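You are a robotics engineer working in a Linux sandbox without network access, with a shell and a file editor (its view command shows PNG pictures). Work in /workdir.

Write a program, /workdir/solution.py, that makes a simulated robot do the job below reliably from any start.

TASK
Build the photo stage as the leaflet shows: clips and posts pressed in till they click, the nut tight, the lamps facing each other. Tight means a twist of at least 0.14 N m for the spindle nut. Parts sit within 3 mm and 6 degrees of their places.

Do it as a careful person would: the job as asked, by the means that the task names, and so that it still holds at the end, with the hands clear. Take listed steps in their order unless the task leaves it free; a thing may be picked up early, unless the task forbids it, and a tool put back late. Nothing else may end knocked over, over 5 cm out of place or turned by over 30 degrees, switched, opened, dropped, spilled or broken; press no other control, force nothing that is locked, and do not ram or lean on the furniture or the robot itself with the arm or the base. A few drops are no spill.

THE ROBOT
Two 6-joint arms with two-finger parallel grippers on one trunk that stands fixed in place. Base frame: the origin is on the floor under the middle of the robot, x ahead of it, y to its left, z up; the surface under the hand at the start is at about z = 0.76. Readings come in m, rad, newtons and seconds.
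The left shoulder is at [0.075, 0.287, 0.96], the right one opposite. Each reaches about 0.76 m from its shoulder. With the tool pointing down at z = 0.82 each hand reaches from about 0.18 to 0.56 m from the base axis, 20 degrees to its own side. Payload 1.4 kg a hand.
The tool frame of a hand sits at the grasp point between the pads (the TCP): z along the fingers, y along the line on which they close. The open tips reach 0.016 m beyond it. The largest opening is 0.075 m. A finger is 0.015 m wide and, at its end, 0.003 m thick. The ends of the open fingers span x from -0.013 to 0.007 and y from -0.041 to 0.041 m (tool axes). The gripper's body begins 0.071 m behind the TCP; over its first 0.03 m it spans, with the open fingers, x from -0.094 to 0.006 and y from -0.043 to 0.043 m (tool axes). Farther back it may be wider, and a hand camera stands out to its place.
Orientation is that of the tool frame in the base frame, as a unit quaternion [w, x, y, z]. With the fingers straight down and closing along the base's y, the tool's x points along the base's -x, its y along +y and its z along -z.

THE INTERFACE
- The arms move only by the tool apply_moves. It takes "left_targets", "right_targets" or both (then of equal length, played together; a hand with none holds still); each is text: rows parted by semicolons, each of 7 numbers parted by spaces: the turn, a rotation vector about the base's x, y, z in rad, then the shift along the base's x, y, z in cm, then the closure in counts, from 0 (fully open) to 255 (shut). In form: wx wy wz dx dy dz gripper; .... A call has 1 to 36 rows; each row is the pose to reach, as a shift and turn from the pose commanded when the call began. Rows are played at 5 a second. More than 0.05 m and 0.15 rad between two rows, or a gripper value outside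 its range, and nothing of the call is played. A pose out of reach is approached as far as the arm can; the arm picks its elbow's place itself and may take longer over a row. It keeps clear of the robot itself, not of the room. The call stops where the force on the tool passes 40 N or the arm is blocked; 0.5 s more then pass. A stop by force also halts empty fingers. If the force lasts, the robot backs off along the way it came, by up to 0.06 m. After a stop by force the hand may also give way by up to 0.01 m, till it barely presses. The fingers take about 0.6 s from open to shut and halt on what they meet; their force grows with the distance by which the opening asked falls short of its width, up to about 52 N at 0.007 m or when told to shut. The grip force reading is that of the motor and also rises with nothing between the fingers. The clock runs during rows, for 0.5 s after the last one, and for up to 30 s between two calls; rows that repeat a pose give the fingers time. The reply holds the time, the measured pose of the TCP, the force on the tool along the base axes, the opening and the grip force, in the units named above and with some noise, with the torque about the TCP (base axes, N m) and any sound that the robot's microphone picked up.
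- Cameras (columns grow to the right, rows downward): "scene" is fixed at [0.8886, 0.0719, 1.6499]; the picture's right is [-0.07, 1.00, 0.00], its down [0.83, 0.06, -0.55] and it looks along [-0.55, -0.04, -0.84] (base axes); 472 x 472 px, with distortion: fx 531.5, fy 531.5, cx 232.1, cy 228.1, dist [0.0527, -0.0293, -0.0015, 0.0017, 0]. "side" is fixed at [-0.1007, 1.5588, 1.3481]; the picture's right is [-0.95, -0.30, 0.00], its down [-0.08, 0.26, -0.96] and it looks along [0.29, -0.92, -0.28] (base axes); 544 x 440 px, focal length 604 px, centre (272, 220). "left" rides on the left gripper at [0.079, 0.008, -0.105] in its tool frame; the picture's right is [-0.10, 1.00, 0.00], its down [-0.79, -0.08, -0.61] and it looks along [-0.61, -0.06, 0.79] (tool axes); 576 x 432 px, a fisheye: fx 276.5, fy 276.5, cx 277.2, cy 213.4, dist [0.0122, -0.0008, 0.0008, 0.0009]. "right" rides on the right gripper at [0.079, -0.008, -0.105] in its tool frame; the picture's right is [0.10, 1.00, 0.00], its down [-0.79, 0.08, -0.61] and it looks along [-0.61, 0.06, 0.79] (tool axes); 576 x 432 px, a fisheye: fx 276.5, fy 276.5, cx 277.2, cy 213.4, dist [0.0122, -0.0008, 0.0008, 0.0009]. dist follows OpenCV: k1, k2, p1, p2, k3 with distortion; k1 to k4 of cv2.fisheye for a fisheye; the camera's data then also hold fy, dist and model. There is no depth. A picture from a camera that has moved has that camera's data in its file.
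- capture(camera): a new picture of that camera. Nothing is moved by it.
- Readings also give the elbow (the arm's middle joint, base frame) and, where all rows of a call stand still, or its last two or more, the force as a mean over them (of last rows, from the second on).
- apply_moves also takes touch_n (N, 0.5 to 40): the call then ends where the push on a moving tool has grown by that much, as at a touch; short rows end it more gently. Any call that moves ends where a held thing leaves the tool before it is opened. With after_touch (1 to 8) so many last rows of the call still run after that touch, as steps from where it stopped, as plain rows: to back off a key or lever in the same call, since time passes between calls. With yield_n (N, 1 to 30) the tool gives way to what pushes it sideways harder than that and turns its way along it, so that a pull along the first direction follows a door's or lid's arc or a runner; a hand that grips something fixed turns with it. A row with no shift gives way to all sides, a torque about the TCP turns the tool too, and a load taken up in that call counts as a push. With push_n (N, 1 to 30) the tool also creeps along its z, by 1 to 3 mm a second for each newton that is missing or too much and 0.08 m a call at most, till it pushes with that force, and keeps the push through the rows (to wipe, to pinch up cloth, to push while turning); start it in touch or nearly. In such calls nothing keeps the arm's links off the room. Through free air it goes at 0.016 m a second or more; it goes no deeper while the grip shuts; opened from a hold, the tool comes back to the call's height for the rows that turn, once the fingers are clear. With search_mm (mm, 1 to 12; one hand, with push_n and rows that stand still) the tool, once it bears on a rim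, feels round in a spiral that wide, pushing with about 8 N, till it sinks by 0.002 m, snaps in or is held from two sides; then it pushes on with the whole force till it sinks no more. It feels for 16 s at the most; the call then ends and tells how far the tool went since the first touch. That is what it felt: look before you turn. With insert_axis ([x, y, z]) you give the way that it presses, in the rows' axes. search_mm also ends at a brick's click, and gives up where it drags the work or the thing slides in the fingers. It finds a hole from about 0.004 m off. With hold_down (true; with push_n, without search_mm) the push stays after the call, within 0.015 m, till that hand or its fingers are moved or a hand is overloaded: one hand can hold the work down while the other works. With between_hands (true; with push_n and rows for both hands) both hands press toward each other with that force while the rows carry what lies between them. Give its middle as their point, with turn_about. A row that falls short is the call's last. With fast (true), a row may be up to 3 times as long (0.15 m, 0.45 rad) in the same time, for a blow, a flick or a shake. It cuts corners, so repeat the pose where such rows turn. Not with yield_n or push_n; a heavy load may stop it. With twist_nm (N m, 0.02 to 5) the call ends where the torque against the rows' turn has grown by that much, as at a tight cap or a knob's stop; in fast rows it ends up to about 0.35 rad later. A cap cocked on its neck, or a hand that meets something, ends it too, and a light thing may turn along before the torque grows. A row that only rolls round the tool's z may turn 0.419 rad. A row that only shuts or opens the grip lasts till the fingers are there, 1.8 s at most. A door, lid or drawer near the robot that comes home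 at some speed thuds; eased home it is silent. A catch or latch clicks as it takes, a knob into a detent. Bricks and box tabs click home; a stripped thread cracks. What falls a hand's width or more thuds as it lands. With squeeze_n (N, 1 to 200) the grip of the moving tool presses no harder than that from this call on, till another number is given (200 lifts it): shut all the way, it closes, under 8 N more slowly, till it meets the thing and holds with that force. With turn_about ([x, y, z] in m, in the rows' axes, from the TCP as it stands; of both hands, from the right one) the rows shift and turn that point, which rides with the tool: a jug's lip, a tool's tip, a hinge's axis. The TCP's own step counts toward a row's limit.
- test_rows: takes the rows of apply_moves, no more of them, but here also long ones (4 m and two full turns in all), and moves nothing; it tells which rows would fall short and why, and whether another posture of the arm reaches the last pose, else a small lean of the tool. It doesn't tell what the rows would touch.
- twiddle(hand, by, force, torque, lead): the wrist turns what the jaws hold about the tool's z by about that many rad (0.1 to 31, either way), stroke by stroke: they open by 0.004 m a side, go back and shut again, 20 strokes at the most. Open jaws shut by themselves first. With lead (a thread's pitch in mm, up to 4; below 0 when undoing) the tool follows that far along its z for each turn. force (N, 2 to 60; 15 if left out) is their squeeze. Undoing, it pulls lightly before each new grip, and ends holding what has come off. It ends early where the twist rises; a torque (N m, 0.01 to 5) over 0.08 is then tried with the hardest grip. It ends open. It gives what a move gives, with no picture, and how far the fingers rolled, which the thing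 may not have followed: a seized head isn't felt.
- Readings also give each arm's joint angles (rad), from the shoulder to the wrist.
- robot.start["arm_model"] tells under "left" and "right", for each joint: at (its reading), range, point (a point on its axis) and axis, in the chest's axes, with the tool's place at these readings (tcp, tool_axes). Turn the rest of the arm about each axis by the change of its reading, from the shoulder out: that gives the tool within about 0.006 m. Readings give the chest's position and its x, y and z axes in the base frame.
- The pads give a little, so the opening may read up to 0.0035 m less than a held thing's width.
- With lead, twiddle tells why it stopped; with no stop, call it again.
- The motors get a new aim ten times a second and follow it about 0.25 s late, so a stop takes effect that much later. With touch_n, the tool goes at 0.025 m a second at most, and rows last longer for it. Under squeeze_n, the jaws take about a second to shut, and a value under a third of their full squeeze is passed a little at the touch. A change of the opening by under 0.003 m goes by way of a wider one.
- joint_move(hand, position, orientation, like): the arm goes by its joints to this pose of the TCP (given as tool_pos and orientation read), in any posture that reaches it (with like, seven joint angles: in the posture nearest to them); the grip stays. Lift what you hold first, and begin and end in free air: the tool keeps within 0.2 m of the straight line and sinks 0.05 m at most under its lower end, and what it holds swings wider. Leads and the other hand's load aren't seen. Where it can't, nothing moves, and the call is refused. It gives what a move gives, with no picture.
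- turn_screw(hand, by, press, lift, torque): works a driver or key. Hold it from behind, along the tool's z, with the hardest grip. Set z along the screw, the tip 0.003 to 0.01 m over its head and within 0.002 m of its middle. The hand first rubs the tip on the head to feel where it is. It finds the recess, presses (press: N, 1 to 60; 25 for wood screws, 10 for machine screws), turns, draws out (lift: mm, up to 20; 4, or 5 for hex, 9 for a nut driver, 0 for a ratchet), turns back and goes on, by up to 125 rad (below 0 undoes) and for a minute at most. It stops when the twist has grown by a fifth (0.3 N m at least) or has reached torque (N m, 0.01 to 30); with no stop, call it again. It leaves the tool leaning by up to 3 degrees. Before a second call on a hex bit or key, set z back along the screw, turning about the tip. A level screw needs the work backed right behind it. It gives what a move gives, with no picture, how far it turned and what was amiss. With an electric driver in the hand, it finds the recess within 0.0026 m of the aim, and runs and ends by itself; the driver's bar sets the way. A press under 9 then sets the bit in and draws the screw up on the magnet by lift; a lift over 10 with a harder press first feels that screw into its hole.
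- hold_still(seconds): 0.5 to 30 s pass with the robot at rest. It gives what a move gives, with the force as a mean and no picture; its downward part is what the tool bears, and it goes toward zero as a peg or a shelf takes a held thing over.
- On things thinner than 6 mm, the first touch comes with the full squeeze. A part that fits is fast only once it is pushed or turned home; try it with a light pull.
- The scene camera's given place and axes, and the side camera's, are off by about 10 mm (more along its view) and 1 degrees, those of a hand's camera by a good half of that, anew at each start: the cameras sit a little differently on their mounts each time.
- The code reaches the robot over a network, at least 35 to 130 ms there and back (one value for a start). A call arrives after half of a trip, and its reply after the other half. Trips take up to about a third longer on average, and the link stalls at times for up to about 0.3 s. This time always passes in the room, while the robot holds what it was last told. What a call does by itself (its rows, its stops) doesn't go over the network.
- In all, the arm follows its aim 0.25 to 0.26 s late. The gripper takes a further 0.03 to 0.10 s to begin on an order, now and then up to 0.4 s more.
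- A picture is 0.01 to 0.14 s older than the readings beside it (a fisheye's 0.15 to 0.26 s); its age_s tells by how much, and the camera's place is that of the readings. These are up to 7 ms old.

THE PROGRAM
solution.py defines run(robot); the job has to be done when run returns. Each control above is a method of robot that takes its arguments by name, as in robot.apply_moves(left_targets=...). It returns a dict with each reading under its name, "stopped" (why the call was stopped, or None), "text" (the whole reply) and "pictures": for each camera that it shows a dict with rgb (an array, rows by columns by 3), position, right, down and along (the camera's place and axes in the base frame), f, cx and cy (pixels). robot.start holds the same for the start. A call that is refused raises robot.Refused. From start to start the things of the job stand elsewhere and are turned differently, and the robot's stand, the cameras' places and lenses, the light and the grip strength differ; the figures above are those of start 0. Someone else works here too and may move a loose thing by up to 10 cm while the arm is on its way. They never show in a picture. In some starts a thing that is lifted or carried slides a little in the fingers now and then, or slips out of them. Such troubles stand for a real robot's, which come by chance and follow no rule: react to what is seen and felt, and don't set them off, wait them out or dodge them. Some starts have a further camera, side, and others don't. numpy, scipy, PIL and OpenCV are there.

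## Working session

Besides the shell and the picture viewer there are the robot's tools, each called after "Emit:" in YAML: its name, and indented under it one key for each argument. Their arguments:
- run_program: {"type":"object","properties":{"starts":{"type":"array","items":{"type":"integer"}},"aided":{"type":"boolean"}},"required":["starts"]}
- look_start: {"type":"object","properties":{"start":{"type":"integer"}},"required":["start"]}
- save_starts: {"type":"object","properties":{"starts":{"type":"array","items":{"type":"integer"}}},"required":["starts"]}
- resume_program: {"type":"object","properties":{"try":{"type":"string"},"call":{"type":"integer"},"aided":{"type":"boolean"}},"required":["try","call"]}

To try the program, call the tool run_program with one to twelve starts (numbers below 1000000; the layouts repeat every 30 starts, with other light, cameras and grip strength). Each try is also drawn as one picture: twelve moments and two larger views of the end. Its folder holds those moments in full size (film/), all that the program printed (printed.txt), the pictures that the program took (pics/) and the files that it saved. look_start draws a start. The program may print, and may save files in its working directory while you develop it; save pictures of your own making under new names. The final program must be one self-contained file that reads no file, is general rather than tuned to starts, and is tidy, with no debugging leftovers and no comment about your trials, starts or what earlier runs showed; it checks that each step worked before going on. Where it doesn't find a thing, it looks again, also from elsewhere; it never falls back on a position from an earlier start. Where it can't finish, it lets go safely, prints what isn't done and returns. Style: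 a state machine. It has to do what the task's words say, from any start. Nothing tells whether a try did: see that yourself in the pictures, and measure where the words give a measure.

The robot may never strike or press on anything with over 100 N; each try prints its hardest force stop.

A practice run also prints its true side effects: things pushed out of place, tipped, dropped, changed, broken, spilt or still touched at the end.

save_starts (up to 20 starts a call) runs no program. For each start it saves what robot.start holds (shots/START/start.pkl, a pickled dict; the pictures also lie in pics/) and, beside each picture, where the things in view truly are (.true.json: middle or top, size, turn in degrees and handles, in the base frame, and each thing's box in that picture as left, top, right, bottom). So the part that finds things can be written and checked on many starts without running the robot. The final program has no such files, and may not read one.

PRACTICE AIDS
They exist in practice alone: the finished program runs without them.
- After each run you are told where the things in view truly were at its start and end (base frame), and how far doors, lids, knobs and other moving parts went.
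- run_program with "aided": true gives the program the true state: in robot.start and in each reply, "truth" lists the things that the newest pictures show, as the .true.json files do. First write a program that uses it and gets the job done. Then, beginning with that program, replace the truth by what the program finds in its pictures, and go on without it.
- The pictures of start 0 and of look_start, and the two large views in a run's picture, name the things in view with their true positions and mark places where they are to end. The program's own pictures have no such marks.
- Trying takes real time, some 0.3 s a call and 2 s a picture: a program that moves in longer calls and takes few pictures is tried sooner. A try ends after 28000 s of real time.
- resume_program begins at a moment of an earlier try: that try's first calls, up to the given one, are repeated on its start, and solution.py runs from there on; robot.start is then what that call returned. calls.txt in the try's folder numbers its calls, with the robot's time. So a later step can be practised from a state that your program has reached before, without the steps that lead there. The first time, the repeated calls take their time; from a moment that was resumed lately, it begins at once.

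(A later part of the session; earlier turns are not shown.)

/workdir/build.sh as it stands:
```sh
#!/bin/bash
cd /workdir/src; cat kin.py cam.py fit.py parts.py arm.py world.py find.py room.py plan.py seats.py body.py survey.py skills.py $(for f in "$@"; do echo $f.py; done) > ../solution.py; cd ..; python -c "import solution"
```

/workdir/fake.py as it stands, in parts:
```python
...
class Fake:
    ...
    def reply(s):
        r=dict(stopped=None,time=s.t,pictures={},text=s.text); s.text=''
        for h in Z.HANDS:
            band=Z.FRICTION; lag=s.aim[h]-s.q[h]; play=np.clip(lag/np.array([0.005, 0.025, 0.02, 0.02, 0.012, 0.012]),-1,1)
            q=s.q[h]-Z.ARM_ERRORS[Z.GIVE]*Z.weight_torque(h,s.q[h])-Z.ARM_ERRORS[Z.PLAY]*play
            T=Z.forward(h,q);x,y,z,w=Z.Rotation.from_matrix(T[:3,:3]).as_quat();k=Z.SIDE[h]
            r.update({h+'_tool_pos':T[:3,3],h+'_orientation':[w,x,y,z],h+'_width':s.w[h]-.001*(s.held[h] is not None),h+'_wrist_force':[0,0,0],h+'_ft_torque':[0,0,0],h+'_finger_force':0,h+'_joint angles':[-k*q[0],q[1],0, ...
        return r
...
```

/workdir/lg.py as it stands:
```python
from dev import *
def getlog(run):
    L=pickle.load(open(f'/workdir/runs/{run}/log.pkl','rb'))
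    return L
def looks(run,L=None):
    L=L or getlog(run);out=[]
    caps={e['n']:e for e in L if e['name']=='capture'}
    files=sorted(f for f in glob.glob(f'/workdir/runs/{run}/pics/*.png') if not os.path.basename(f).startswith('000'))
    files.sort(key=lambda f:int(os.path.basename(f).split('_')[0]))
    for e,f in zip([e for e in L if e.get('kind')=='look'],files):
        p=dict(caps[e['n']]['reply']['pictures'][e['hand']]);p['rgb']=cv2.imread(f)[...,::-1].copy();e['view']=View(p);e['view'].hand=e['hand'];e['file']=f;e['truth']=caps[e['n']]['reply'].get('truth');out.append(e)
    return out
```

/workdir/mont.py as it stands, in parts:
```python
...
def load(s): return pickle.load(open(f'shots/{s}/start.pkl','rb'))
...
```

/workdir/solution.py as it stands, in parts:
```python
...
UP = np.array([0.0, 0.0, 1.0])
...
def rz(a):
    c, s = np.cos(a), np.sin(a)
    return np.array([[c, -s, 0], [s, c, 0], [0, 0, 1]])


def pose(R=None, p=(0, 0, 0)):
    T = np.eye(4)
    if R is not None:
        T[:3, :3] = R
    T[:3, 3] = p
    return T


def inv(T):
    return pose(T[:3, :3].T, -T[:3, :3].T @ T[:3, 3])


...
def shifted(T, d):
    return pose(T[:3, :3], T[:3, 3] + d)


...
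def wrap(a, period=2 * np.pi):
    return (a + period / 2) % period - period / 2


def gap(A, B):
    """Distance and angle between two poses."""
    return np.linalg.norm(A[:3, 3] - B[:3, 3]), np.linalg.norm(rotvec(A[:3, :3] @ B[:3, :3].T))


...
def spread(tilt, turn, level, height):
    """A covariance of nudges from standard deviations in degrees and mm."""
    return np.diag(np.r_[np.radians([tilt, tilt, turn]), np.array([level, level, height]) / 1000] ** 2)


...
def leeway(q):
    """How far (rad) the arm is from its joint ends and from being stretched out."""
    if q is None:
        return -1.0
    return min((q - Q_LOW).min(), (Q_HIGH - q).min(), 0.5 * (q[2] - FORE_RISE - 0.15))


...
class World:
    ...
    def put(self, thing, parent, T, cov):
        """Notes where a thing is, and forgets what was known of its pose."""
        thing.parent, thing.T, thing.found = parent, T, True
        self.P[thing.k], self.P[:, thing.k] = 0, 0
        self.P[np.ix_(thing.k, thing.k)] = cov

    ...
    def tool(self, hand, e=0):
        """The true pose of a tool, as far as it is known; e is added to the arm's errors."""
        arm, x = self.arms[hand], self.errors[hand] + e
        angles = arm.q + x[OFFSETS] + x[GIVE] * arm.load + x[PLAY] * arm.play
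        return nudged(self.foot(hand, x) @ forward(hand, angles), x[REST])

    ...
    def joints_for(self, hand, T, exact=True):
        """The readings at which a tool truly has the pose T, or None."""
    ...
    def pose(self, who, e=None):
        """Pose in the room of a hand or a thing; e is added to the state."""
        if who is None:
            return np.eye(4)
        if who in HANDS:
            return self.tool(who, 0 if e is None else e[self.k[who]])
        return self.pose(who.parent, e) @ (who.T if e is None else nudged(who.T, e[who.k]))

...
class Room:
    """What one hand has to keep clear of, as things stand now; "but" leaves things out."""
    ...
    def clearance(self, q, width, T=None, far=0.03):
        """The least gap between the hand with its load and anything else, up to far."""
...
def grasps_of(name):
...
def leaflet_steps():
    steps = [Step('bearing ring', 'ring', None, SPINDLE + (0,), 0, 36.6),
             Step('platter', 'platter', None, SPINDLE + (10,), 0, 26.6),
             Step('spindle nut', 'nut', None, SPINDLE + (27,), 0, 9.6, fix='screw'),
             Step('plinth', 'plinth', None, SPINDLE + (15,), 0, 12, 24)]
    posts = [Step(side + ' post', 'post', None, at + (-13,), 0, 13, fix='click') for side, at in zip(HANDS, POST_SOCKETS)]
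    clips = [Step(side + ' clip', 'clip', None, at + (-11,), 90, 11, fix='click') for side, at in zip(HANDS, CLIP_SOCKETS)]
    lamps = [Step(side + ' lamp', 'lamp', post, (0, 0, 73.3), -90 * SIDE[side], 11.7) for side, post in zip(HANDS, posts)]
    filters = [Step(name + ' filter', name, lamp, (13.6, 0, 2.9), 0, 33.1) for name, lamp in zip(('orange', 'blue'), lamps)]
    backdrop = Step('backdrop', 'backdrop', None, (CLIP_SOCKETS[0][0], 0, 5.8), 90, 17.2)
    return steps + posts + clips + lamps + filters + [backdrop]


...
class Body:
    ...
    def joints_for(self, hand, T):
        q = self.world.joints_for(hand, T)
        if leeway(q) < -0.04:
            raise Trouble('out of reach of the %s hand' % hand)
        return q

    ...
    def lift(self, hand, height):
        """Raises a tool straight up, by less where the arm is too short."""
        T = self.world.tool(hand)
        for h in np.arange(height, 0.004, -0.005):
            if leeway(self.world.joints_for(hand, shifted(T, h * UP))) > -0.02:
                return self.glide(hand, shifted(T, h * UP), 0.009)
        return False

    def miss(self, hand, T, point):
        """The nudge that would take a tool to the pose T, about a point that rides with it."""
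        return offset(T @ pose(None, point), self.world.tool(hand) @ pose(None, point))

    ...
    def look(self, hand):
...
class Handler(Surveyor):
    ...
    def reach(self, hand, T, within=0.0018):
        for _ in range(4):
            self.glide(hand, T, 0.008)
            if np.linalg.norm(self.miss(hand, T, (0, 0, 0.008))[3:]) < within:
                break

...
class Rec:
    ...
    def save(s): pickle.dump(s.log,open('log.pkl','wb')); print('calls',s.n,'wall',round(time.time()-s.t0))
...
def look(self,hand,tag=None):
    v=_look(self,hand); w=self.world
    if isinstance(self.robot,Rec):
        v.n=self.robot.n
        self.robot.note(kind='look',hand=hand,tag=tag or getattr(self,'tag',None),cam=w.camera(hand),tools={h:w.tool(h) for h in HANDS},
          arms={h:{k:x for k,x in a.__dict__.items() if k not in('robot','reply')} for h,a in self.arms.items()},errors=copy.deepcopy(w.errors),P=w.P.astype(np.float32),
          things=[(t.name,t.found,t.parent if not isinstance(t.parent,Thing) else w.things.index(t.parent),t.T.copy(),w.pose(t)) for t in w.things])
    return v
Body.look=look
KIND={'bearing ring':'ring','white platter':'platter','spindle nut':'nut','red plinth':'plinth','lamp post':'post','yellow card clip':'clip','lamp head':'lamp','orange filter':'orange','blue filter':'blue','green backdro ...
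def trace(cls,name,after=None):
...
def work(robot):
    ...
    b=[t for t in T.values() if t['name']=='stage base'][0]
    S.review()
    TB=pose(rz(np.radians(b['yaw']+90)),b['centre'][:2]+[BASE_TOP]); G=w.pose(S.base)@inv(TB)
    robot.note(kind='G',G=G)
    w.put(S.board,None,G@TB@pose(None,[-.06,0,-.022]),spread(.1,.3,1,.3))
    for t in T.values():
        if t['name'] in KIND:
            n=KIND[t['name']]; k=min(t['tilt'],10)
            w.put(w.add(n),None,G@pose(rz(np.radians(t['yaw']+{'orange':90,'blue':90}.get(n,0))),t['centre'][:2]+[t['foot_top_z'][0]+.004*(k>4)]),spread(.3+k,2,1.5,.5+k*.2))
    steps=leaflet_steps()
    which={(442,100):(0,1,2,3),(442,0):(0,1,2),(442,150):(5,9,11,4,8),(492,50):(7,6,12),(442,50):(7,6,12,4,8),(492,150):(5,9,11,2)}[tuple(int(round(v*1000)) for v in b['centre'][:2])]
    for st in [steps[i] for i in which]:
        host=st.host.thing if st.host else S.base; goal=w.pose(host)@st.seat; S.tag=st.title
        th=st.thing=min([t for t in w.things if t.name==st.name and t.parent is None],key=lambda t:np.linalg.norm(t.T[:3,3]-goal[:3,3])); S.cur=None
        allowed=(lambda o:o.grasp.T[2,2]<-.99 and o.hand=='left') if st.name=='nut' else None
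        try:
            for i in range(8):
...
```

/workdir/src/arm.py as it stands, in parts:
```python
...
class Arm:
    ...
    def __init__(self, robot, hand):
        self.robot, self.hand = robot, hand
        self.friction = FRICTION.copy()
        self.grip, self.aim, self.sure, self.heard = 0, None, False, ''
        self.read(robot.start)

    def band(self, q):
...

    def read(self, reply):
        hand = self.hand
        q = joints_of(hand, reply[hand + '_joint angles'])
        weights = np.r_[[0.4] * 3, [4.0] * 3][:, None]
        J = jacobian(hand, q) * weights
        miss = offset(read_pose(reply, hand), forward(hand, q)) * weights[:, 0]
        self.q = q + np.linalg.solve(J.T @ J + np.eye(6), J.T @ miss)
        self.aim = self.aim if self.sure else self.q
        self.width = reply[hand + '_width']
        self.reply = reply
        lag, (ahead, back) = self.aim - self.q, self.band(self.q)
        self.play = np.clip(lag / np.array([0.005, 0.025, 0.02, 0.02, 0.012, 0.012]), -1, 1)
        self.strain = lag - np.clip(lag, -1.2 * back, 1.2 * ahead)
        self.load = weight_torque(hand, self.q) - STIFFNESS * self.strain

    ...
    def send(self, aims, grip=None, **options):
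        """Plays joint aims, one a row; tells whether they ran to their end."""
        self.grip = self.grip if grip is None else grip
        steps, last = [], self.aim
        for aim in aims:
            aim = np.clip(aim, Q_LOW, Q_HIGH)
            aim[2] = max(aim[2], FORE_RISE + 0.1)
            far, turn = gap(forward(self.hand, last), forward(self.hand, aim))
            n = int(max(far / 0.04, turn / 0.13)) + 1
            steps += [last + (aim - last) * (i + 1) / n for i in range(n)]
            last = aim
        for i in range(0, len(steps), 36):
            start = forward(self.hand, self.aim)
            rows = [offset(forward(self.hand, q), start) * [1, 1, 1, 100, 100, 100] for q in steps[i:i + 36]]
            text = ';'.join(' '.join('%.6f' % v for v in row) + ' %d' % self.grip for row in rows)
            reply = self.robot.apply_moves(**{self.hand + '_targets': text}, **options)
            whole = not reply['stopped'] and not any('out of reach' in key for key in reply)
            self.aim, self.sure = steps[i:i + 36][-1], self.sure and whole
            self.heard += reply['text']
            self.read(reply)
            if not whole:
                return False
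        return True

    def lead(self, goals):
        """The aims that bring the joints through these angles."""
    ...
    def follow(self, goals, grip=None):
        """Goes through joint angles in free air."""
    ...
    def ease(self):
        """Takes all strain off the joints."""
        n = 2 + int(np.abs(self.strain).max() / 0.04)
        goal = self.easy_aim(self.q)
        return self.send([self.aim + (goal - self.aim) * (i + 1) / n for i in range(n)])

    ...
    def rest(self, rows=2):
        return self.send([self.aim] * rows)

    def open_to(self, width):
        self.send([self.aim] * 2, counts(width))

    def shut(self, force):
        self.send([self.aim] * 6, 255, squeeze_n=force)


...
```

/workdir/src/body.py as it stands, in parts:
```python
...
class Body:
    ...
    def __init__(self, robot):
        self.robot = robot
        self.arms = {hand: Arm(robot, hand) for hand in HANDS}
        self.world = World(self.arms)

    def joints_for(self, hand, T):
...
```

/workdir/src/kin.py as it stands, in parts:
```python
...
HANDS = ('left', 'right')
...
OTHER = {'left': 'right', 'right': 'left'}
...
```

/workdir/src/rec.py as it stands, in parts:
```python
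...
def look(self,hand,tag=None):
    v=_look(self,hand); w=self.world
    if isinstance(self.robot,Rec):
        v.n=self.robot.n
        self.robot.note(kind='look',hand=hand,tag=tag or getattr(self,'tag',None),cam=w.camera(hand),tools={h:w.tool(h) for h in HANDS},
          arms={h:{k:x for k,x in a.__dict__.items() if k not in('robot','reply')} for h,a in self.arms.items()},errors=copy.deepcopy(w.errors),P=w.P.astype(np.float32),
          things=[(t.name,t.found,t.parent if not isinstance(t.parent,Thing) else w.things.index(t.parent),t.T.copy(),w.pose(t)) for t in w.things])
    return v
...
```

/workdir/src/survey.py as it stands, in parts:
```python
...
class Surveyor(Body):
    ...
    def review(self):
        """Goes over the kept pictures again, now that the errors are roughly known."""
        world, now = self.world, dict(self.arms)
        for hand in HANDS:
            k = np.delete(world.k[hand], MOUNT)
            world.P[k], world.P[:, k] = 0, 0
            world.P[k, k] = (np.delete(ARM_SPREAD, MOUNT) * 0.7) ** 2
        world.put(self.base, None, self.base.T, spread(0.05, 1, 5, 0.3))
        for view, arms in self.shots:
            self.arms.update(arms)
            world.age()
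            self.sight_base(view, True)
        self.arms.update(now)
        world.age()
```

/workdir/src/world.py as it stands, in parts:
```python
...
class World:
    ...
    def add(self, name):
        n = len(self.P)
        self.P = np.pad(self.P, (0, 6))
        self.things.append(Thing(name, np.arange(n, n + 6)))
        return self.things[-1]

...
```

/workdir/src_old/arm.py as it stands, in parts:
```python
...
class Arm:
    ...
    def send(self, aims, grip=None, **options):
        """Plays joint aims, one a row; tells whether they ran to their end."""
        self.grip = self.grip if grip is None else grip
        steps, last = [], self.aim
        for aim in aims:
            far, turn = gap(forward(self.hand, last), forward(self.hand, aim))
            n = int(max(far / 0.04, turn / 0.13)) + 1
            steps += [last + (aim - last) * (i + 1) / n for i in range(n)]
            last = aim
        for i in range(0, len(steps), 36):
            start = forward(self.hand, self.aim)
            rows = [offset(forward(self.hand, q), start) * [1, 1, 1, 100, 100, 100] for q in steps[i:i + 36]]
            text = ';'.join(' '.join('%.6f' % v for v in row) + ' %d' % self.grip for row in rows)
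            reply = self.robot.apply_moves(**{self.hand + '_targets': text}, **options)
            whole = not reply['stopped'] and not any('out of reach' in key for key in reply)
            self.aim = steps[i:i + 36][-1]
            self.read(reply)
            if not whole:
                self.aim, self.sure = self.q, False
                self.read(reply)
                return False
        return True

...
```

```bash
cd /workdir && python - <<'E'
import re
s=open('src/arm.py').read()
s=s.replace("""        self.grip, self.aim, self.sure, self.heard = 0, None, False, ''
""","""        self.grip, self.aim, self.sure, self.heard, self.mate = 0, None, False, [], None
""")
s=s.replace("""            self.aim, self.sure = steps[i:i + 36][-1], self.sure and whole
            self.heard += reply['text']
            self.read(reply)
""","""            self.aim, self.sure = steps[i:i + 36][-1], self.sure and whole
            self.mate.sure = self.mate.sure and whole
            self.heard += [reply['heard']] if reply.get('heard') else []
            self.read(reply)
            self.mate.read(reply)
""")
open('src/arm.py','w').write(s)
s=open('src/body.py').read()
s=s.replace("""        self.world = World(self.arms)
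""","""        for hand in HANDS:
            self.arms[hand].mate = self.arms[OTHER[hand]]
        self.world = World(self.arms)
""")
open('src/body.py','w').write(s)
s=open('src/rec.py').read()
s=s.replace("if k not in('robot','reply')}","if k not in('robot','reply','mate')}")
open('src/rec.py','w').write(s)
E
grep -n "Heard\|heard" runs/009_start21/printed.txt | head -3
python - <<'E'
from lg import *
for run in ['009_start21','009_start19','009_start28','009_start14']:
    L=getlog(run)
    for e in L:
        if 'reply' in e and e['reply'].get('heard'): print(run,e['n'],repr(e['reply']['heard']))
L=getlog('009_start7')
e=[e for e in L if e['name']=='capture'][-1]; print(e['reply'].keys())
e=[e for e in L if e['name']=='apply_moves'][-1]; print(e['reply'].keys())
E
cat > mkres.py <<'E'
"""python mkres.py RUN n : state at look note n -> src/state.py"""
from lg import *
import base64,zlib
L=getlog(sys.argv[1]); e=[e for e in L if e.get('kind')=='look' and e['n']==int(sys.argv[2])][0]
d=dict(errors=e['errors'],P=e['P'],things=[t[:4] for t in e['things']],arms={h:{k:a[k] for k in('friction','aim','grip','sure')} for h,a in e['arms'].items()},extra=e.get('extra'))
open('src/state.py','w').write("\nimport base64,zlib\nSTATE=pickle.loads(zlib.decompress(base64.b64decode(%r)))\n"%base64.b64encode(zlib.compress(pickle.dumps(d)))+'''
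def restore(S):
    w=S.world; w.errors=STATE['errors']
    for n,found,parent,T in STATE['things'][len(w.things):]: w.add(n)
    for t,(n,found,parent,T) in zip(w.things,STATE['things']): t.found,t.T,t.parent=found,T,w.things[parent] if isinstance(parent,int) else parent
    w.P=STATE['P'].astype(float)
    for h,a in S.arms.items(): a.__dict__.update(STATE['arms'][h]); a.read(S.robot.start); w.seen_at[h]=a.q
''')
print([(t[0],t[2]) for t in e['things']])
E
python mkres.py 009_start7 171
```

```text
009_start21 159 'snap'
009_start19 92 'snap'
009_start28 123 'snap'
009_start14 101 'snap'
dict_keys(['stopped', 'text', 'taken', 'truth', 'pictures'])
dict_keys(['stopped', 'text', 'time', 'left_tool_pos', 'left_orientation', 'left_wrist_force', 'left_mean force', 'left_ft_torque', 'left_width', 'left_finger_force', 'left_joint angles', 'left_elbow', 'right_tool_pos', 'right_orientation', 'right_wrist_force', 'right_mean force', 'right_ft_torque', 'right_width', 'right_finger_force', 'right_joint angles', 'right_elbow', "right joints allow a turn about the tool's z of", 'chest position', 'chest axes', 'truth', 'pictures'])
[('base', None), ('board', None), ('ring', 0), ('platter', 0), ('plinth', None), ('backdrop', None), ('lamp', None), ('orange', None), ('lamp', None), ('blue', None), ('nut', 'left'), ('clip', None), ('clip', None), ('post', None), ('post', None)]
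```

```bash
cd /workdir && python - <<'E'
s=open('src/arm.py').read()
s=s.replace("""    def read(self, reply):
        hand = self.hand
""","""    def read(self, reply, stopped=False):
        \"\"\"Takes in the readings; a stop sets the commanded pose to about where the hand is.\"\"\"
        hand = self.hand
""")
s=s.replace("""        self.aim = self.aim if self.sure else self.q
""","""        if stopped:
            self.aim, self.sure = self.q, False
""")
s=s.replace("""        self.read(robot.start)
""","""        self.read(robot.start, True)
""")
s=s.replace("""            self.aim, self.sure = steps[i:i + 36][-1], self.sure and whole
            self.mate.sure = self.mate.sure and whole
            self.heard += [reply['heard']] if reply.get('heard') else []
            self.read(reply)
            self.mate.read(reply)
""","""            self.aim = steps[i:i + 36][-1]
            self.heard += [reply['heard']] if reply.get('heard') else []
            self.read(reply, not whole)
            self.mate.read(reply, not whole)
""")
open('src/arm.py','w').write(s)
E
cat > src/e6.py <<'E'

class X(Handler):
    def arc(self, hand, P, G, width):
        room = Room(self.world, hand, [t for t in self.world.things if t.name in ('nut','platter')])
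        yaws = np.arange(np.pi, -3*np.pi, -0.1)
        best, run, last = [], [], None
        for yaw in yaws:
            T = P @ pose(rz(yaw)) @ G
            q = self.world.joints_for(hand, T, False)
            ok = leeway(q) > 0.08 and room.clearance(q, width, T) > 0.008
            run = run + [yaw] if ok else []
            best = run if len(run) > len(best) else best
        return best
def nut_truth(r):
    t=[t for t in r.get('truth') or [] if t['name']=='spindle nut']; p=[t for t in r.get('truth') or [] if t['name']=='white platter']
    return (t[0]['centre'],t[0]['yaw'],t[0]['tilt'],t[0]['foot_top_z'][0],p and p[0]['yaw']) if t else None
def work(robot):
    S=X(robot); w=S.world; restore(S)
    nut=[t for t in w.things if t.name=='nut'][0]; h='left'; a=S.arms[h]
    seat=w.pose(S.base)@leaflet_steps()[2].seat
    S.grasp=min(grasps_of('nut'),key=lambda g:g.T[2,2])
    opts=[]
    for g in grasps_of('nut'):
        G=shifted(g.T,.003*UP); ys=S.arc(h,seat,G,.045); opts.append((len(ys),G,ys)); print(round(np.degrees(np.arcsin(g.T[0,2]))),len(ys),end='; ')
    _,G,ys=max(opts,key=lambda o:o[0]); print()
    def say(tag):
        print(tag,'lag',np.round((a.aim-a.q)*1000).astype(int),'T',a.reply[h+'_ft_torque'][2],'w',a.width,'ff',a.reply[h+'_finger_force'],'z%.1f'%(1000*(w.tool(h)@inv(G))[2,3]-1000*seat[2,3]),nut_truth(a.reply),a.heard or '')
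    say('start'); S.look(h)
    P=w.pose(nut); G0=inv(nut.T); P=pose(seat[:3,:3],P[:3,3]); G0=inv(P)@w.tool(h)
    yy=[y for y in np.arange(0,-4,-.1)]; qs=[]
    for y in yy:
        q=w.joints_for(h,P@pose(rz(y))@G0)
        if leeway(q)<.08: break
        qs.append(q)
    a.send(a.lead(qs)); a.rest(); say('first %.1f'%(.1*len(qs)))
    a.ease(); a.open_to(.046); w.put(nut,S.base,inv(w.pose(S.base))@P,spread(1,1,1,2)); say('open')
    S.lift(h,.015)
    base=None
    for k in range(22):
        now=np.argmin([gap(w.tool(h),seat@pose(rz(y))@G)[1] for y in ys])
        back=[w.joints_for(h,shifted(seat,.008*UP)@pose(rz(y))@G) for y in ys[now::-1]]
        a.follow(back)
        S.reach(h,seat@pose(rz(ys[0]))@G)
        m=S.miss(h,seat@pose(rz(ys[0]))@G,(0,0,.008))
        a.shut(10); say('%d shut miss %s'%(k,np.round(m[3:]*1000,1)))
        qs=[w.joints_for(h,shifted(seat,-.0005*i/len(ys)*UP)@pose(rz(y))@G) for i,y in enumerate(ys)]
        n=len(qs)//2
        a.send(a.lead(qs[:n])+[a.lead(qs[:n])[-1]]); say('   half'); a.send(a.lead(qs[n:])); a.rest(); say('   end')
        lag=abs(a.aim[5]-a.q[5])
        t=nut_truth(a.reply)
        a.ease(); a.open_to(.046)
        if t and t[3]<.8155 and base is not None and abs(wrap(np.radians(t[1]-base)))<.3: break
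        base=t and t[1]
    S.look(h)
    print('seated at call',robot.n)
    for sq in (14,20,40):
        now=np.argmin([gap(w.tool(h),seat@pose(rz(y))@G)[1] for y in ys]); i0=len(ys)//4
        a.follow([w.joints_for(h,shifted(seat,.008*UP)@pose(rz(y))@G) for y in ys[now:i0-1:-1]])
        S.reach(h,seat@pose(rz(ys[i0]))@G); a.shut(sq); say('squeeze %d'%sq)
        for j in range(1,25):
            q=a.q.copy(); T=w.tool(h)
            aims=[a.aim+(w.joints_for(h,seat@pose(rz(ys[i0]-.03*j))@G)-w.joints_for(h,seat@pose(rz(ys[i0]-.03*(j-1)))@G))*s for s in (.5,1,1)]
            ok=a.send(aims); say('  %d rolled %.3f'%(j,a.q[5]-q[5]))
            if not ok or a.heard or (j>7 and sq<40): break
        a.ease(); a.open_to(.046)
    S.lift(h,.04); S.look(h)
def run(robot):
    robot=Rec(robot)
    try: work(robot)
    except Exception: traceback.print_exc(file=__import__('sys').stdout)
    robot.save()
E
./build.sh rec state e6 && python - <<'E'
import solution as Z, pickle, numpy as np
L=pickle.load(open('runs/009_start7/log.pkl','rb'))
r=[e for e in L if e['n']==170 and 'reply' in e][0]['reply']
class F:
    Refused=Exception; start=r
    def __getattr__(s,n):
        def f(**k): raise SystemExit('call '+n)
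        return f
Z.run(F())
E
```

```text
-46 7; -40 7; -34 7; -28 8; -22 8; -16 9; -10 11; -4 13; 2 41; 8 41; 14 39; 20 39; 26 37; 32 36; 38 34; 44 33; 
start lag [ 4 -1 -5  8 11  9] T -0.07 w 0.0248 ff 35.2 z5.6 ([0.43, 0.0, 0.829], 31.0, 0, 0.823, -106.0) call apply_moves
```

Emit:
resume_program:
  try: "009_start7"
  call: 170
  aided: true

```text
start 7: the program ran to its end; ended at 749 s after 196 calls; force stops 0; side effects: none; picture: runs/010_start7/film.png
truly, at the start (base frame, m): stage base middle [0.442, 0.0, 0.795], turned -90.0 degrees; bearing ring middle [0.57, 0.188, 0.765], turned -75.0 degrees; white platter middle [0.26, 0.246, 0.774], turned -24.0 degrees; red plinth middle [0.243, -0.331, 0.781], turned 119.0 degrees; green backdrop middle [0.437, 0.293, 0.826], turned 0.0 degrees; lamp head middle [0.3, -0.074, 0.784], turned 27.0 degrees; orange filter middle [0.417, -0.261, 0.791], turned -90.0 degrees; lamp head middle [0.323, -0.366, 0.778], turned -144.0 degrees; blue filter middle [0.417, -0.197, 0.791], turned -90.0 degrees; spindle nut middle [0.236, -0.132, 0.772], turned 124.0 degrees; yellow card clip middle [0.572, -0.271, 0.777], turned 4.0 degrees; yellow card clip middle [0.589, -0.124, 0.777], turned 162.0 degrees; lamp post middle [0.494, -0.172, 0.811], turned -90.0 degrees; lamp post middle [0.494, -0.208, 0.811], turned -90.0 degrees; grey kit board middle [0.382, 0.0, 0.771], turned -90.0 degrees; cross screwdriver middle [0.554, -0.385, 0.771], turned 3.0 degrees
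truly, at the end (base frame, m): stage base middle [0.447, 0.005, 0.795], turned -105.0 degrees; bearing ring middle [0.435, 0.009, 0.793], turned 178.0 degrees; white platter middle [0.435, 0.008, 0.806], turned -129.0 degrees; red plinth middle [0.243, -0.331, 0.781], turned 119.0 degrees; green backdrop middle [0.437, 0.291, 0.826], turned 0.0 degrees; lamp head middle [0.3, -0.074, 0.784], turned 27.0 degrees; orange filter middle [0.417, -0.262, 0.791], turned -90.0 degrees; lamp head middle [0.323, -0.366, 0.778], turned -144.0 degrees; blue filter middle [0.417, -0.198, 0.791], turned -90.0 degrees; spindle nut middle [0.435, 0.009, 0.821], turned 16.0 degrees; yellow card clip middle [0.572, -0.271, 0.777], turned 4.0 degrees; yellow card clip middle [0.589, -0.124, 0.777], turned 162.0 degrees; lamp post middle [0.494, -0.172, 0.811], turned -90.0 degrees; lamp post middle [0.494, -0.208, 0.811], turned -90.0 degrees; grey kit board middle [0.382, 0.0, 0.771], turned -90.0 degrees; pry bar cover plate middle [0.591, 0.012, 0.768], turned -92.0 degrees
truly, parts that move: calliper slide slides from 0 (shut) to 100 (open) mm: -0 at the start, -0 to -0 on the way, -0 at the end
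f 35.0 z-0.0 ([0.429, 0.001, 0.822], 33.0, 0, 0.815, -114.0) 
  6 rolled -0.030 lag [  2  -9 -44  11 -10 -53] T 0.29 w 0.0246 ff 35.3 z-0.1 ([0.429, 0.002, 0.822], 31.0, 0, 0.815, -115.0) 
  7 rolled -0.026 lag [  2  -5 -52  16 -10 -56] T 0.39 w 0.0246 ff 34.9 z-0.3 ([0.429, 0.002, 0.822], 30.0, 0, 0.815, -115.0) 
  8 rolled -0.021 lag [  0  -6 -50  13 -11 -63] T 0.48 w 0.0246 ff 35.3 z-0.2 ([0.429, 0.003, 0.822], 29.0, 0, 0.815, -116.0) 
  9 rolled -0.031 lag [  0  -7 -47  13 -11 -60] T 0.45 w 0.0246 ff 35.5 z-0.0 ([0.43, 0.003, 0.822], 27.0, 0, 0.815, -117.0) 
  10 rolled -0.025 lag [ -1  -4 -53  16 -12 -63] T 0.5 w 0.0246 ff 35.1 z-0.2 ([0.431, 0.004, 0.822], 26.0, 0, 0.815, -119.0) 
  11 rolled -0.026 lag [ -1  -2 -55  17 -13 -66] T 0.51 w 0.0246 ff 35.3 z-0.1 ([0.431, 0.005, 0.822], 25.0, 0, 0.815, -120.0) 
  12 rolled -0.026 lag [ -2  -3 -54  17 -13 -68] T 0.53 w 0.0246 ff 35.6 z-0.1 ([0.432, 0.005, 0.822], 23.0, 0, 0.815, -121.0) 
  13 rolled -0.026 lag [ -4   1 -60  20 -13 -70] T 0.51 w 0.0246 ff 35.1 z-0.1 ([0.432, 0.006, 0.822], 22.0, 0, 0.815, -122.0) 
  14 rolled -0.034 lag [ -5   3 -65  23 -13 -64] T 0.49 w 0.0246 ff 35.5 z-0.3 ([0.432, 0.007, 0.822], 21.0, 0, 0.815, -124.0) 
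  15 rolled -0.026 lag [ -7   3 -65  24 -14 -66] T 0.51 w 0.0246 ff 35.4 z-0.3 ([0.433, 0.007, 0.822], 19.0, 0, 0.815, -125.0) 
  16 rolled -0.028 lag [ -7   5 -69  27 -15 -67] T 0.33 w 0.0246 ff 36.0 z-0.2 ([0.433, 0.008, 0.822], 18.0, 0, 0.816, -127.0) 
  17 rolled -0.017 lag [ -9   3 -64  25 -16 -77] T 0.53 w 0.0247 ff 36.0 z0.0 ([0.434, 0.008, 0.822], 17.0, 0, 0.815, -127.0) 
  18 rolled -0.032 lag [-10   0 -60  22 -15 -74] T 0.51 w 0.0247 ff 36.4 z-0.0 ([0.435, 0.008, 0.822], 16.0, 0, 0.815, -128.0) 
  19 rolled -0.034 lag [-11  -2 -56  21 -16 -67] T 0.49 w 0.0247 ff 36.7 z0.1 ([0.435, 0.009, 0.822], 16.0, 0, 0.815, -129.0) 
  20 rolled -0.030 lag [-11  -2 -55  22 -17 -65] T 0.46 w 0.0247 ff 37.2 z0.2 ([0.435, 0.009, 0.822], 16.0, 0, 0.815, -129.0) 
  21 rolled -0.026 lag [-10  -2 -55  22 -18 -67] T 0.47 w 0.0248 ff 36.5 z0.0 ([0.435, 0.009, 0.822], 16.0, 0, 0.815, -129.0) 
  22 rolled -0.027 lag [-11   1 -59  27 -18 -68] T 0.45 w 0.0248 ff 37.5 z0.1 ([0.435, 0.009, 0.822], 16.0, 0, 0.815, -129.0) 
  23 rolled -0.034 lag [-11   3 -63  29 -17 -62] T 0.4 w 0.0248 ff 37.4 z0.2 ([0.435, 0.009, 0.822], 16.0, 0, 0.815, -129.0) 
  24 rolled -0.030 lag [-10   5 -67  33 -16 -60] T 0.42 w 0.0247 ff 37.3 z0.2 ([0.435, 0.009, 0.822], 16.0, 0, 0.815, -129.0) 
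calls 196 wall 1005
```

```bash
cd /workdir && cut -c1-150 runs/010_start7/printed.txt | head -90
```

```text
-46 7; -40 7; -34 7; -28 8; -22 8; -16 9; -10 11; -4 13; 2 41; 8 41; 14 39; 20 39; 26 37; 32 36; 38 34; 44 33; 
start lag [ 4 -1 -5  9 11 11] T -0.01 w 0.0241 ff 34.7 z5.5 ([0.43, 0.0, 0.829], 31.0, 0, 0.823, -106.0) 
first 1.0 lag [  6 -34  11 -19  20 -30] T 0.02 w 0.0241 ff 34.8 z5.6 ([0.43, 0.0, 0.829], -20.0, 0, 0.823, -106.0) 
open lag [ 6 -4 -9 13 13 11] T -0.04 w 0.0457 ff 0.0 z5.5 ([0.43, 0.0, 0.829], -20.0, 0, 0.823, -106.0) 
0 shut miss [ 0.4 -0.3  1.4] lag [ -6 -33   4  30 -17 -16] T -0.03 w 0.0252 ff 8.8 z-1.3 ([0.43, 0.0, 0.829], -20.0, 0, 0.823, -106.0) 
   half lag [ -7  15  -6   7 -18 -24] T 0.05 w 0.0252 ff 9.2 z-1.6 ([0.43, 0.0, 0.828], -129.0, 0, 0.822, -106.0) 
   end lag [  3 -40  14 -17  11 -28] T 0.06 w 0.0252 ff 9.5 z-2.1 ([0.43, 0.0, 0.828], 111.0, 0, 0.822, -106.0) 
1 shut miss [-0.6 -0.8 -1.2] lag [ -7  27   5 -12 -16   9] T -0.03 w 0.0258 ff 7.4 z-1.2 ([0.43, 0.0, 0.828], 111.0, 0, 0.822, -106.0) 
   half lag [ -8  24 -17  15 -17 -26] T 0.07 w 0.0258 ff 6.7 z-1.7 ([0.43, 0.0, 0.828], 4.0, 0, 0.822, -106.0) 
   end lag [  3 -34   8 -14   9 -20] T 0.06 w 0.0251 ff 11.0 z-2.1 ([0.43, 0.0, 0.827], -112.0, 0, 0.821, -107.0) 
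2 shut miss [ 0.5 -0.5  0.8] lag [ -7  26  10 -14 -14 -14] T -0.01 w 0.0254 ff 7.6 z-1.0 ([0.43, 0.0, 0.827], -112.0, 0, 0.821, -107.0) 
   half lag [ -6  18  -4   5 -18 -26] T 0.07 w 0.0254 ff 7.2 z-1.4 ([0.43, 0.0, 0.827], 140.0, 0, 0.821, -107.0) 
   end lag [  2 -39  19 -21   9 -28] T 0.1 w 0.0254 ff 7.3 z-2.0 ([0.43, 0.0, 0.826], 20.0, 0, 0.82, -107.0) 
3 shut miss [-0.2  0.1 -1.3] lag [ -4  28   8 -13 -21   6] T -0.03 w 0.0255 ff 7.4 z-1.1 ([0.43, 0.0, 0.826], 20.0, 0, 0.82, -107.0) 
   half lag [ -8  13   4  -1 -15 -23] T 0.06 w 0.0255 ff 6.6 z-1.7 ([0.43, 0.0, 0.826], -88.0, 0, 0.82, -107.0) 
   end lag [  2 -39  18 -21  11 -25] T 0.04 w 0.0256 ff 6.8 z-2.1 ([0.43, 0.0, 0.826], 155.0, 0, 0.82, -107.0) 
4 shut miss [ 1.  -0.8  1. ] lag [ -6 -36 -23  19 -19 -14] T 0.04 w 0.0249 ff 11.4 z-0.5 ([0.43, 0.0, 0.826], 155.0, 0, 0.82, -107.0) 
   half lag [ -6  23 -20  16 -19 -24] T 0.07 w 0.0249 ff 11.8 z-0.9 ([0.43, 0.0, 0.825], 45.0, 0, 0.819, -107.0) 
   end lag [  3 -49  30 -31  11 -32] T 0.05 w 0.0249 ff 11.9 z-1.0 ([0.43, 0.0, 0.825], -75.0, 0, 0.819, -107.0) 
5 shut miss [ 0.2 -0.7  0.7] lag [  3  29 -29  26  19  10] T -0.01 w 0.0253 ff 8.9 z-0.7 ([0.43, 0.0, 0.825], -75.0, 0, 0.819, -107.0) 
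   half lag [ -4  10   8  -2 -10 -26] T 0.04 w 0.0253 ff 9.0 z-1.6 ([0.43, 0.0, 0.824], 177.0, 0, 0.818, -107.0) 
   end lag [  6 -40  20 -24  19 -20] T 0.05 w 0.0253 ff 8.9 z-1.7 ([0.43, 0.0, 0.824], 57.0, 0, 0.818, -107.0) 
6 shut miss [-1.  -0.  -0.7] lag [  2 -37 -20  16 -14 -12] T -0.03 w 0.0248 ff 12.6 z1.8 ([0.43, 0.0, 0.824], 57.0, 0, 0.818, -107.0) 
   half lag [ -5  24 -16   5 -13 -25] T 0.05 w 0.0249 ff 11.6 z1.1 ([0.43, 0.0, 0.824], -48.0, 0, 0.818, -107.0) 
   end lag [  3 -40  24 -26   9 -27] T 0.06 w 0.0249 ff 12.0 z1.0 ([0.43, 0.0, 0.823], -167.0, 0, 0.817, -107.0) 
7 shut miss [-0.6  0.3 -0.1] lag [ -6 -35   8 -12  14  16] T -0.06 w 0.0253 ff 6.9 z-1.9 ([0.43, 0.0, 0.823], -167.0, 0, 0.817, -107.0) 
   half lag [ -6  13  -5   9 -15 -26] T 0.07 w 0.0253 ff 6.8 z-1.9 ([0.43, 0.0, 0.823], 85.0, 0, 0.817, -108.0) 
   end lag [  4 -41  13 -15  14 -31] T 0.04 w 0.0253 ff 6.9 z-2.2 ([0.43, 0.0, 0.823], -34.0, 0, 0.816, -110.0) 
8 shut miss [-0.6 -1.2 -0.1] lag [ -7  21  15 -18 -16  13] T -0.05 w 0.0249 ff 13.1 z-2.4 ([0.43, 0.0, 0.823], -34.0, 0, 0.816, -110.0) 
   half lag [ -6  18  -8  13 -21 -27] T 0.03 w 0.0248 ff 12.1 z-1.9 ([0.43, 0.0, 0.822], -139.0, 0, 0.816, -110.0) 
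   end lag [  4 -40  21 -24  11 -28] T 0.08 w 0.0248 ff 11.9 z-1.9 ([0.43, 0.0, 0.822], 102.0, 0, 0.816, -114.0) 
9 shut miss [ 0.  -0.2 -0.1] lag [ -6  26 -20  18 -16 -12] T 0.02 w 0.0254 ff 9.1 z0.2 ([0.43, 0.0, 0.822], 102.0, 0, 0.816, -114.0) 
   half lag [ -9  25  -9  42 -20 -27] T 0.13 w 0.0238 ff 10.7 z0.5 ([0.43, 0.0, 0.822], 44.0, 0, 0.816, -114.0) 
106 STOP stopped in row 12 (left hand): the held thing left the tool; the commanded pose is now the measured one []
   end lag [  0  -1   2   0   0 -16] T -0.04 w 0.0 ff 4.5 z6.0 ([0.43, 0.0, 0.822], 44.0, 0, 0.816, -114.0) 
10 shut miss [-1.  -0.1 -3.3] lag [  4  27 -19  14 -14 -12] T 0.02 w 0.0252 ff 11.9 z2.9 ([0.43, 0.0, 0.822], 44.0, 0, 0.816, -114.0) 
117 STOP stopped in row 21 (left hand): the held thing left the tool; the commanded pose is now the measured one []
   half lag [0 0 0 0 0 0] T -0.01 w 0.0 ff 45.6 z2.6 ([0.43, 0.0, 0.822], 39.0, 0, 0.816, -114.0) 
   end lag [ 20 -18 -12  56   6 -18] T 0.05 w 0.0 ff 45.8 z1.2 ([0.43, 0.0, 0.822], 39.0, 0, 0.816, -114.0) 
11 shut miss [-0.8 -0.8  0.5] lag [ -5  25 -19  15  15  -9] T 0.06 w 0.0252 ff 9.5 z0.2 ([0.43, 0.001, 0.822], 39.0, 0, 0.816, -114.0) 
   half lag [ -7  16   5   6 -12 -22] T 0.06 w 0.0252 ff 8.0 z0.3 ([0.43, 0.001, 0.822], 39.0, 0, 0.816, -114.0) 
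   end lag [  7 -34  17 -30  19 -23] T 0.06 w 0.0246 ff 7.8 z-0.2 ([0.43, 0.001, 0.822], 39.0, 0, 0.815, -114.0) 
seated at call 134
squeeze 14 lag [ -3 -37  12 -21 -13  15] T 0.01 w 0.0249 ff 9.2 z0.0 ([0.43, 0.001, 0.822], 39.0, 0, 0.816, -114.0) 
  1 rolled -0.002 lag [ -3 -31   3 -17 -16 -12] T 0.05 w 0.0249 ff 8.9 z0.1 ([0.43, 0.001, 0.822], 39.0, 0, 0.816, -114.0) 
  2 rolled -0.006 lag [ -4 -27  -7 -12 -15 -35] T 0.15 w 0.0249 ff 9.5 z-0.1 ([0.43, 0.001, 0.822], 39.0, 0, 0.816, -114.0) 
  3 rolled -0.028 lag [ -5 -22 -16  -5 -14 -36] T 0.18 w 0.025 ff 9.2 z0.1 ([0.43, 0.001, 0.822], 39.0, 0, 0.816, -114.0) 
  4 rolled -0.028 lag [ -5 -16 -27   3 -14 -36] T 0.16 w 0.0251 ff 9.9 z0.0 ([0.43, 0.001, 0.822], 39.0, 0, 0.816, -114.0) 
  5 rolled -0.032 lag [ -5 -12 -33   7 -15 -33] T 0.11 w 0.0255 ff 10.1 z0.5 ([0.43, 0.001, 0.822], 39.0, 0, 0.816, -114.0) 
  6 rolled -0.031 lag [ -6  -7 -42  15 -12 -30] T 0.14 w 0.0255 ff 10.8 z0.6 ([0.43, 0.001, 0.822], 39.0, 0, 0.816, -114.0) 
  7 rolled -0.035 lag [ -5  -4 -45  15 -13 -24] T 0.1 w 0.0256 ff 10.4 z1.0 ([0.43, 0.001, 0.822], 39.0, 0, 0.816, -114.0) 
  8 rolled -0.021 lag [ -6   0 -52  22 -12 -31] T 0.09 w 0.0256 ff 10.7 z1.2 ([0.43, 0.001, 0.822], 39.0, 0, 0.816, -114.0) 
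squeeze 20 lag [ -6  30 -30  20 -18  19] T -0.01 w 0.0249 ff 16.3 z-0.8 ([0.43, 0.001, 0.822], 39.0, 0, 0.815, -114.0) 
  1 rolled -0.002 lag [ -7  35 -40  24 -18  -8] T 0.07 w 0.0249 ff 16.0 z-1.0 ([0.43, 0.001, 0.822], 39.0, 0, 0.815, -114.0) 
  2 rolled -0.008 lag [ -9  30 -31  14 -17 -29] T 0.22 w 0.025 ff 16.2 z-0.8 ([0.43, 0.001, 0.822], 39.0, 0, 0.816, -114.0) 
  3 rolled -0.020 lag [ -9  25 -21   5 -18 -37] T 0.22 w 0.025 ff 16.9 z-0.7 ([0.43, 0.001, 0.822], 39.0, 0, 0.816, -114.0) 
  4 rolled -0.027 lag [-10  21 -14   1 -16 -39] T 0.24 w 0.0252 ff 17.0 z-0.9 ([0.43, 0.001, 0.822], 39.0, 0, 0.816, -114.0) 
  5 rolled -0.032 lag [-11  19 -10  -2 -16 -35] T 0.21 w 0.0251 ff 17.2 z-0.9 ([0.43, 0.001, 0.822], 39.0, 0, 0.816, -114.0) 
  6 rolled -0.023 lag [-11  24 -19   4 -15 -40] T 0.23 w 0.0251 ff 17.8 z-0.7 ([0.43, 0.001, 0.822], 39.0, 0, 0.816, -114.0) 
  7 rolled -0.035 lag [-11  23 -18   4 -15 -34] T 0.22 w 0.0251 ff 17.6 z-0.6 ([0.43, 0.001, 0.822], 39.0, 0, 0.816, -114.0) 
  8 rolled -0.028 lag [-11  22 -16   3 -16 -34] T 0.16 w 0.0252 ff 18.0 z-0.6 ([0.43, 0.001, 0.822], 39.0, 0, 0.816, -114.0) 
squeeze 40 lag [  7 -39  14 -21 -15 -18] T 0.1 w 0.0246 ff 34.8 z0.2 ([0.43, 0.001, 0.822], 39.0, 0, 0.816, -114.0) 
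  1 rolled -0.007 lag [  5 -33   3 -17 -14 -40] T 0.26 w 0.0246 ff 34.3 z0.1 ([0.43, 0.001, 0.822], 39.0, 0, 0.816, -114.0) 
  2 rolled -0.017 lag [  4 -28  -7 -10 -13 -52] T 0.33 w 0.0246 ff 35.4 z-0.1 ([0.43, 0.001, 0.822], 38.0, 0, 0.815, -114.0) 
  3 rolled -0.019 lag [  5 -22 -18  -5 -14 -61] T 0.28 w 0.0246 ff 35.1 z-0.1 ([0.43, 0.001, 0.822], 37.0, 0, 0.815, -114.0) 
  4 rolled -0.037 lag [  4 -18 -26   0 -10 -52] T 0.3 w 0.0246 ff 35.2 z0.1 ([0.43, 0.001, 0.822], 35.0, 0, 0.815, -114.0) 
  5 rolled -0.026 lag [  3 -13 -35   6 -11 -55] T 0.29 w 0.0246 ff 35.0 z-0.0 ([0.429, 0.001, 0.822], 33.0, 0, 0.815, -114.0) 
  6 rolled -0.030 lag [  2  -9 -44  11 -10 -53] T 0.29 w 0.0246 ff 35.3 z-0.1 ([0.429, 0.002, 0.822], 31.0, 0, 0.815, -115.0) 
  7 rolled -0.026 lag [  2  -5 -52  16 -10 -56] T 0.39 w 0.0246 ff 34.9 z-0.3 ([0.429, 0.002, 0.822], 30.0, 0, 0.815, -115.0) 
  8 rolled -0.021 lag [  0  -6 -50  13 -11 -63] T 0.48 w 0.0246 ff 35.3 z-0.2 ([0.429, 0.003, 0.822], 29.0, 0, 0.815, -116.0) 
  9 rolled -0.031 lag [  0  -7 -47  13 -11 -60] T 0.45 w 0.0246 ff 35.5 z-0.0 ([0.43, 0.003, 0.822], 27.0, 0, 0.815, -117.0) 
  10 rolled -0.025 lag [ -1  -4 -53  16 -12 -63] T 0.5 w 0.0246 ff 35.1 z-0.2 ([0.431, 0.004, 0.822], 26.0, 0, 0.815, -119.0) 
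  11 rolled -0.026 lag [ -1  -2 -55  17 -13 -66] T 0.51 w 0.0246 ff 35.3 z-0.1 ([0.431, 0.005, 0.822], 25.0, 0, 0.815, -120.0) 
  12 rolled -0.026 lag [ -2  -3 -54  17 -13 -68] T 0.53 w 0.0246 ff 35.6 z-0.1 ([0.432, 0.005, 0.822], 23.0, 0, 0.815, -121.0) 
  13 rolled -0.026 lag [ -4   1 -60  20 -13 -70] T 0.51 w 0.0246 ff 35.1 z-0.1 ([0.432, 0.006, 0.822], 22.0, 0, 0.815, -122.0) 
  14 rolled -0.034 lag [ -5   3 -65  23 -13 -64] T 0.49 w 0.0246 ff 35.5 z-0.3 ([0.432, 0.007, 0.822], 21.0, 0, 0.815, -124.0) 
  15 rolled -0.026 lag [ -7   3 -65  24 -14 -66] T 0.51 w 0.0246 ff 35.4 z-0.3 ([0.433, 0.007, 0.822], 19.0, 0, 0.815, -125.0) 
  16 rolled -0.028 lag [ -7   5 -69  27 -15 -67] T 0.33 w 0.0246 ff 36.0 z-0.2 ([0.433, 0.008, 0.822], 18.0, 0, 0.816, -127.0) 
  17 rolled -0.017 lag [ -9   3 -64  25 -16 -77] T 0.53 w 0.0247 ff 36.0 z0.0 ([0.434, 0.008, 0.822], 17.0, 0, 0.815, -127.0) 
  18 rolled -0.032 lag [-10   0 -60  22 -15 -74] T 0.51 w 0.0247 ff 36.4 z-0.0 ([0.435, 0.008, 0.822], 16.0, 0, 0.815, -128.0) 
  19 rolled -0.034 lag [-11  -2 -56  21 -16 -67] T 0.49 w 0.0247 ff 36.7 z0.1 ([0.435, 0.009, 0.822], 16.0, 0, 0.815, -129.0) 
  20 rolled -0.030 lag [-11  -2 -55  22 -17 -65] T 0.46 w 0.0247 ff 37.2 z0.2 ([0.435, 0.009, 0.822], 16.0, 0, 0.815, -129.0) 
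  21 rolled -0.026 lag [-10  -2 -55  22 -18 -67] T 0.47 w 0.0248 ff 36.5 z0.0 ([0.435, 0.009, 0.822], 16.0, 0, 0.815, -129.0) 
  22 rolled -0.027 lag [-11   1 -59  27 -18 -68] T 0.45 w 0.0248 ff 37.5 z0.1 ([0.435, 0.009, 0.822], 16.0, 0, 0.815, -129.0) 
  23 rolled -0.034 lag [-11   3 -63  29 -17 -62] T 0.4 w 0.0248 ff 37.4 z0.2 ([0.435, 0.009, 0.822], 16.0, 0, 0.815, -129.0) 
  24 rolled -0.030 lag [-10   5 -67  33 -16 -60] T 0.42 w 0.0247 ff 37.3 z0.2 ([0.435, 0.009, 0.822], 16.0, 0, 0.815, -129.0) 
calls 196 wall 1005
```

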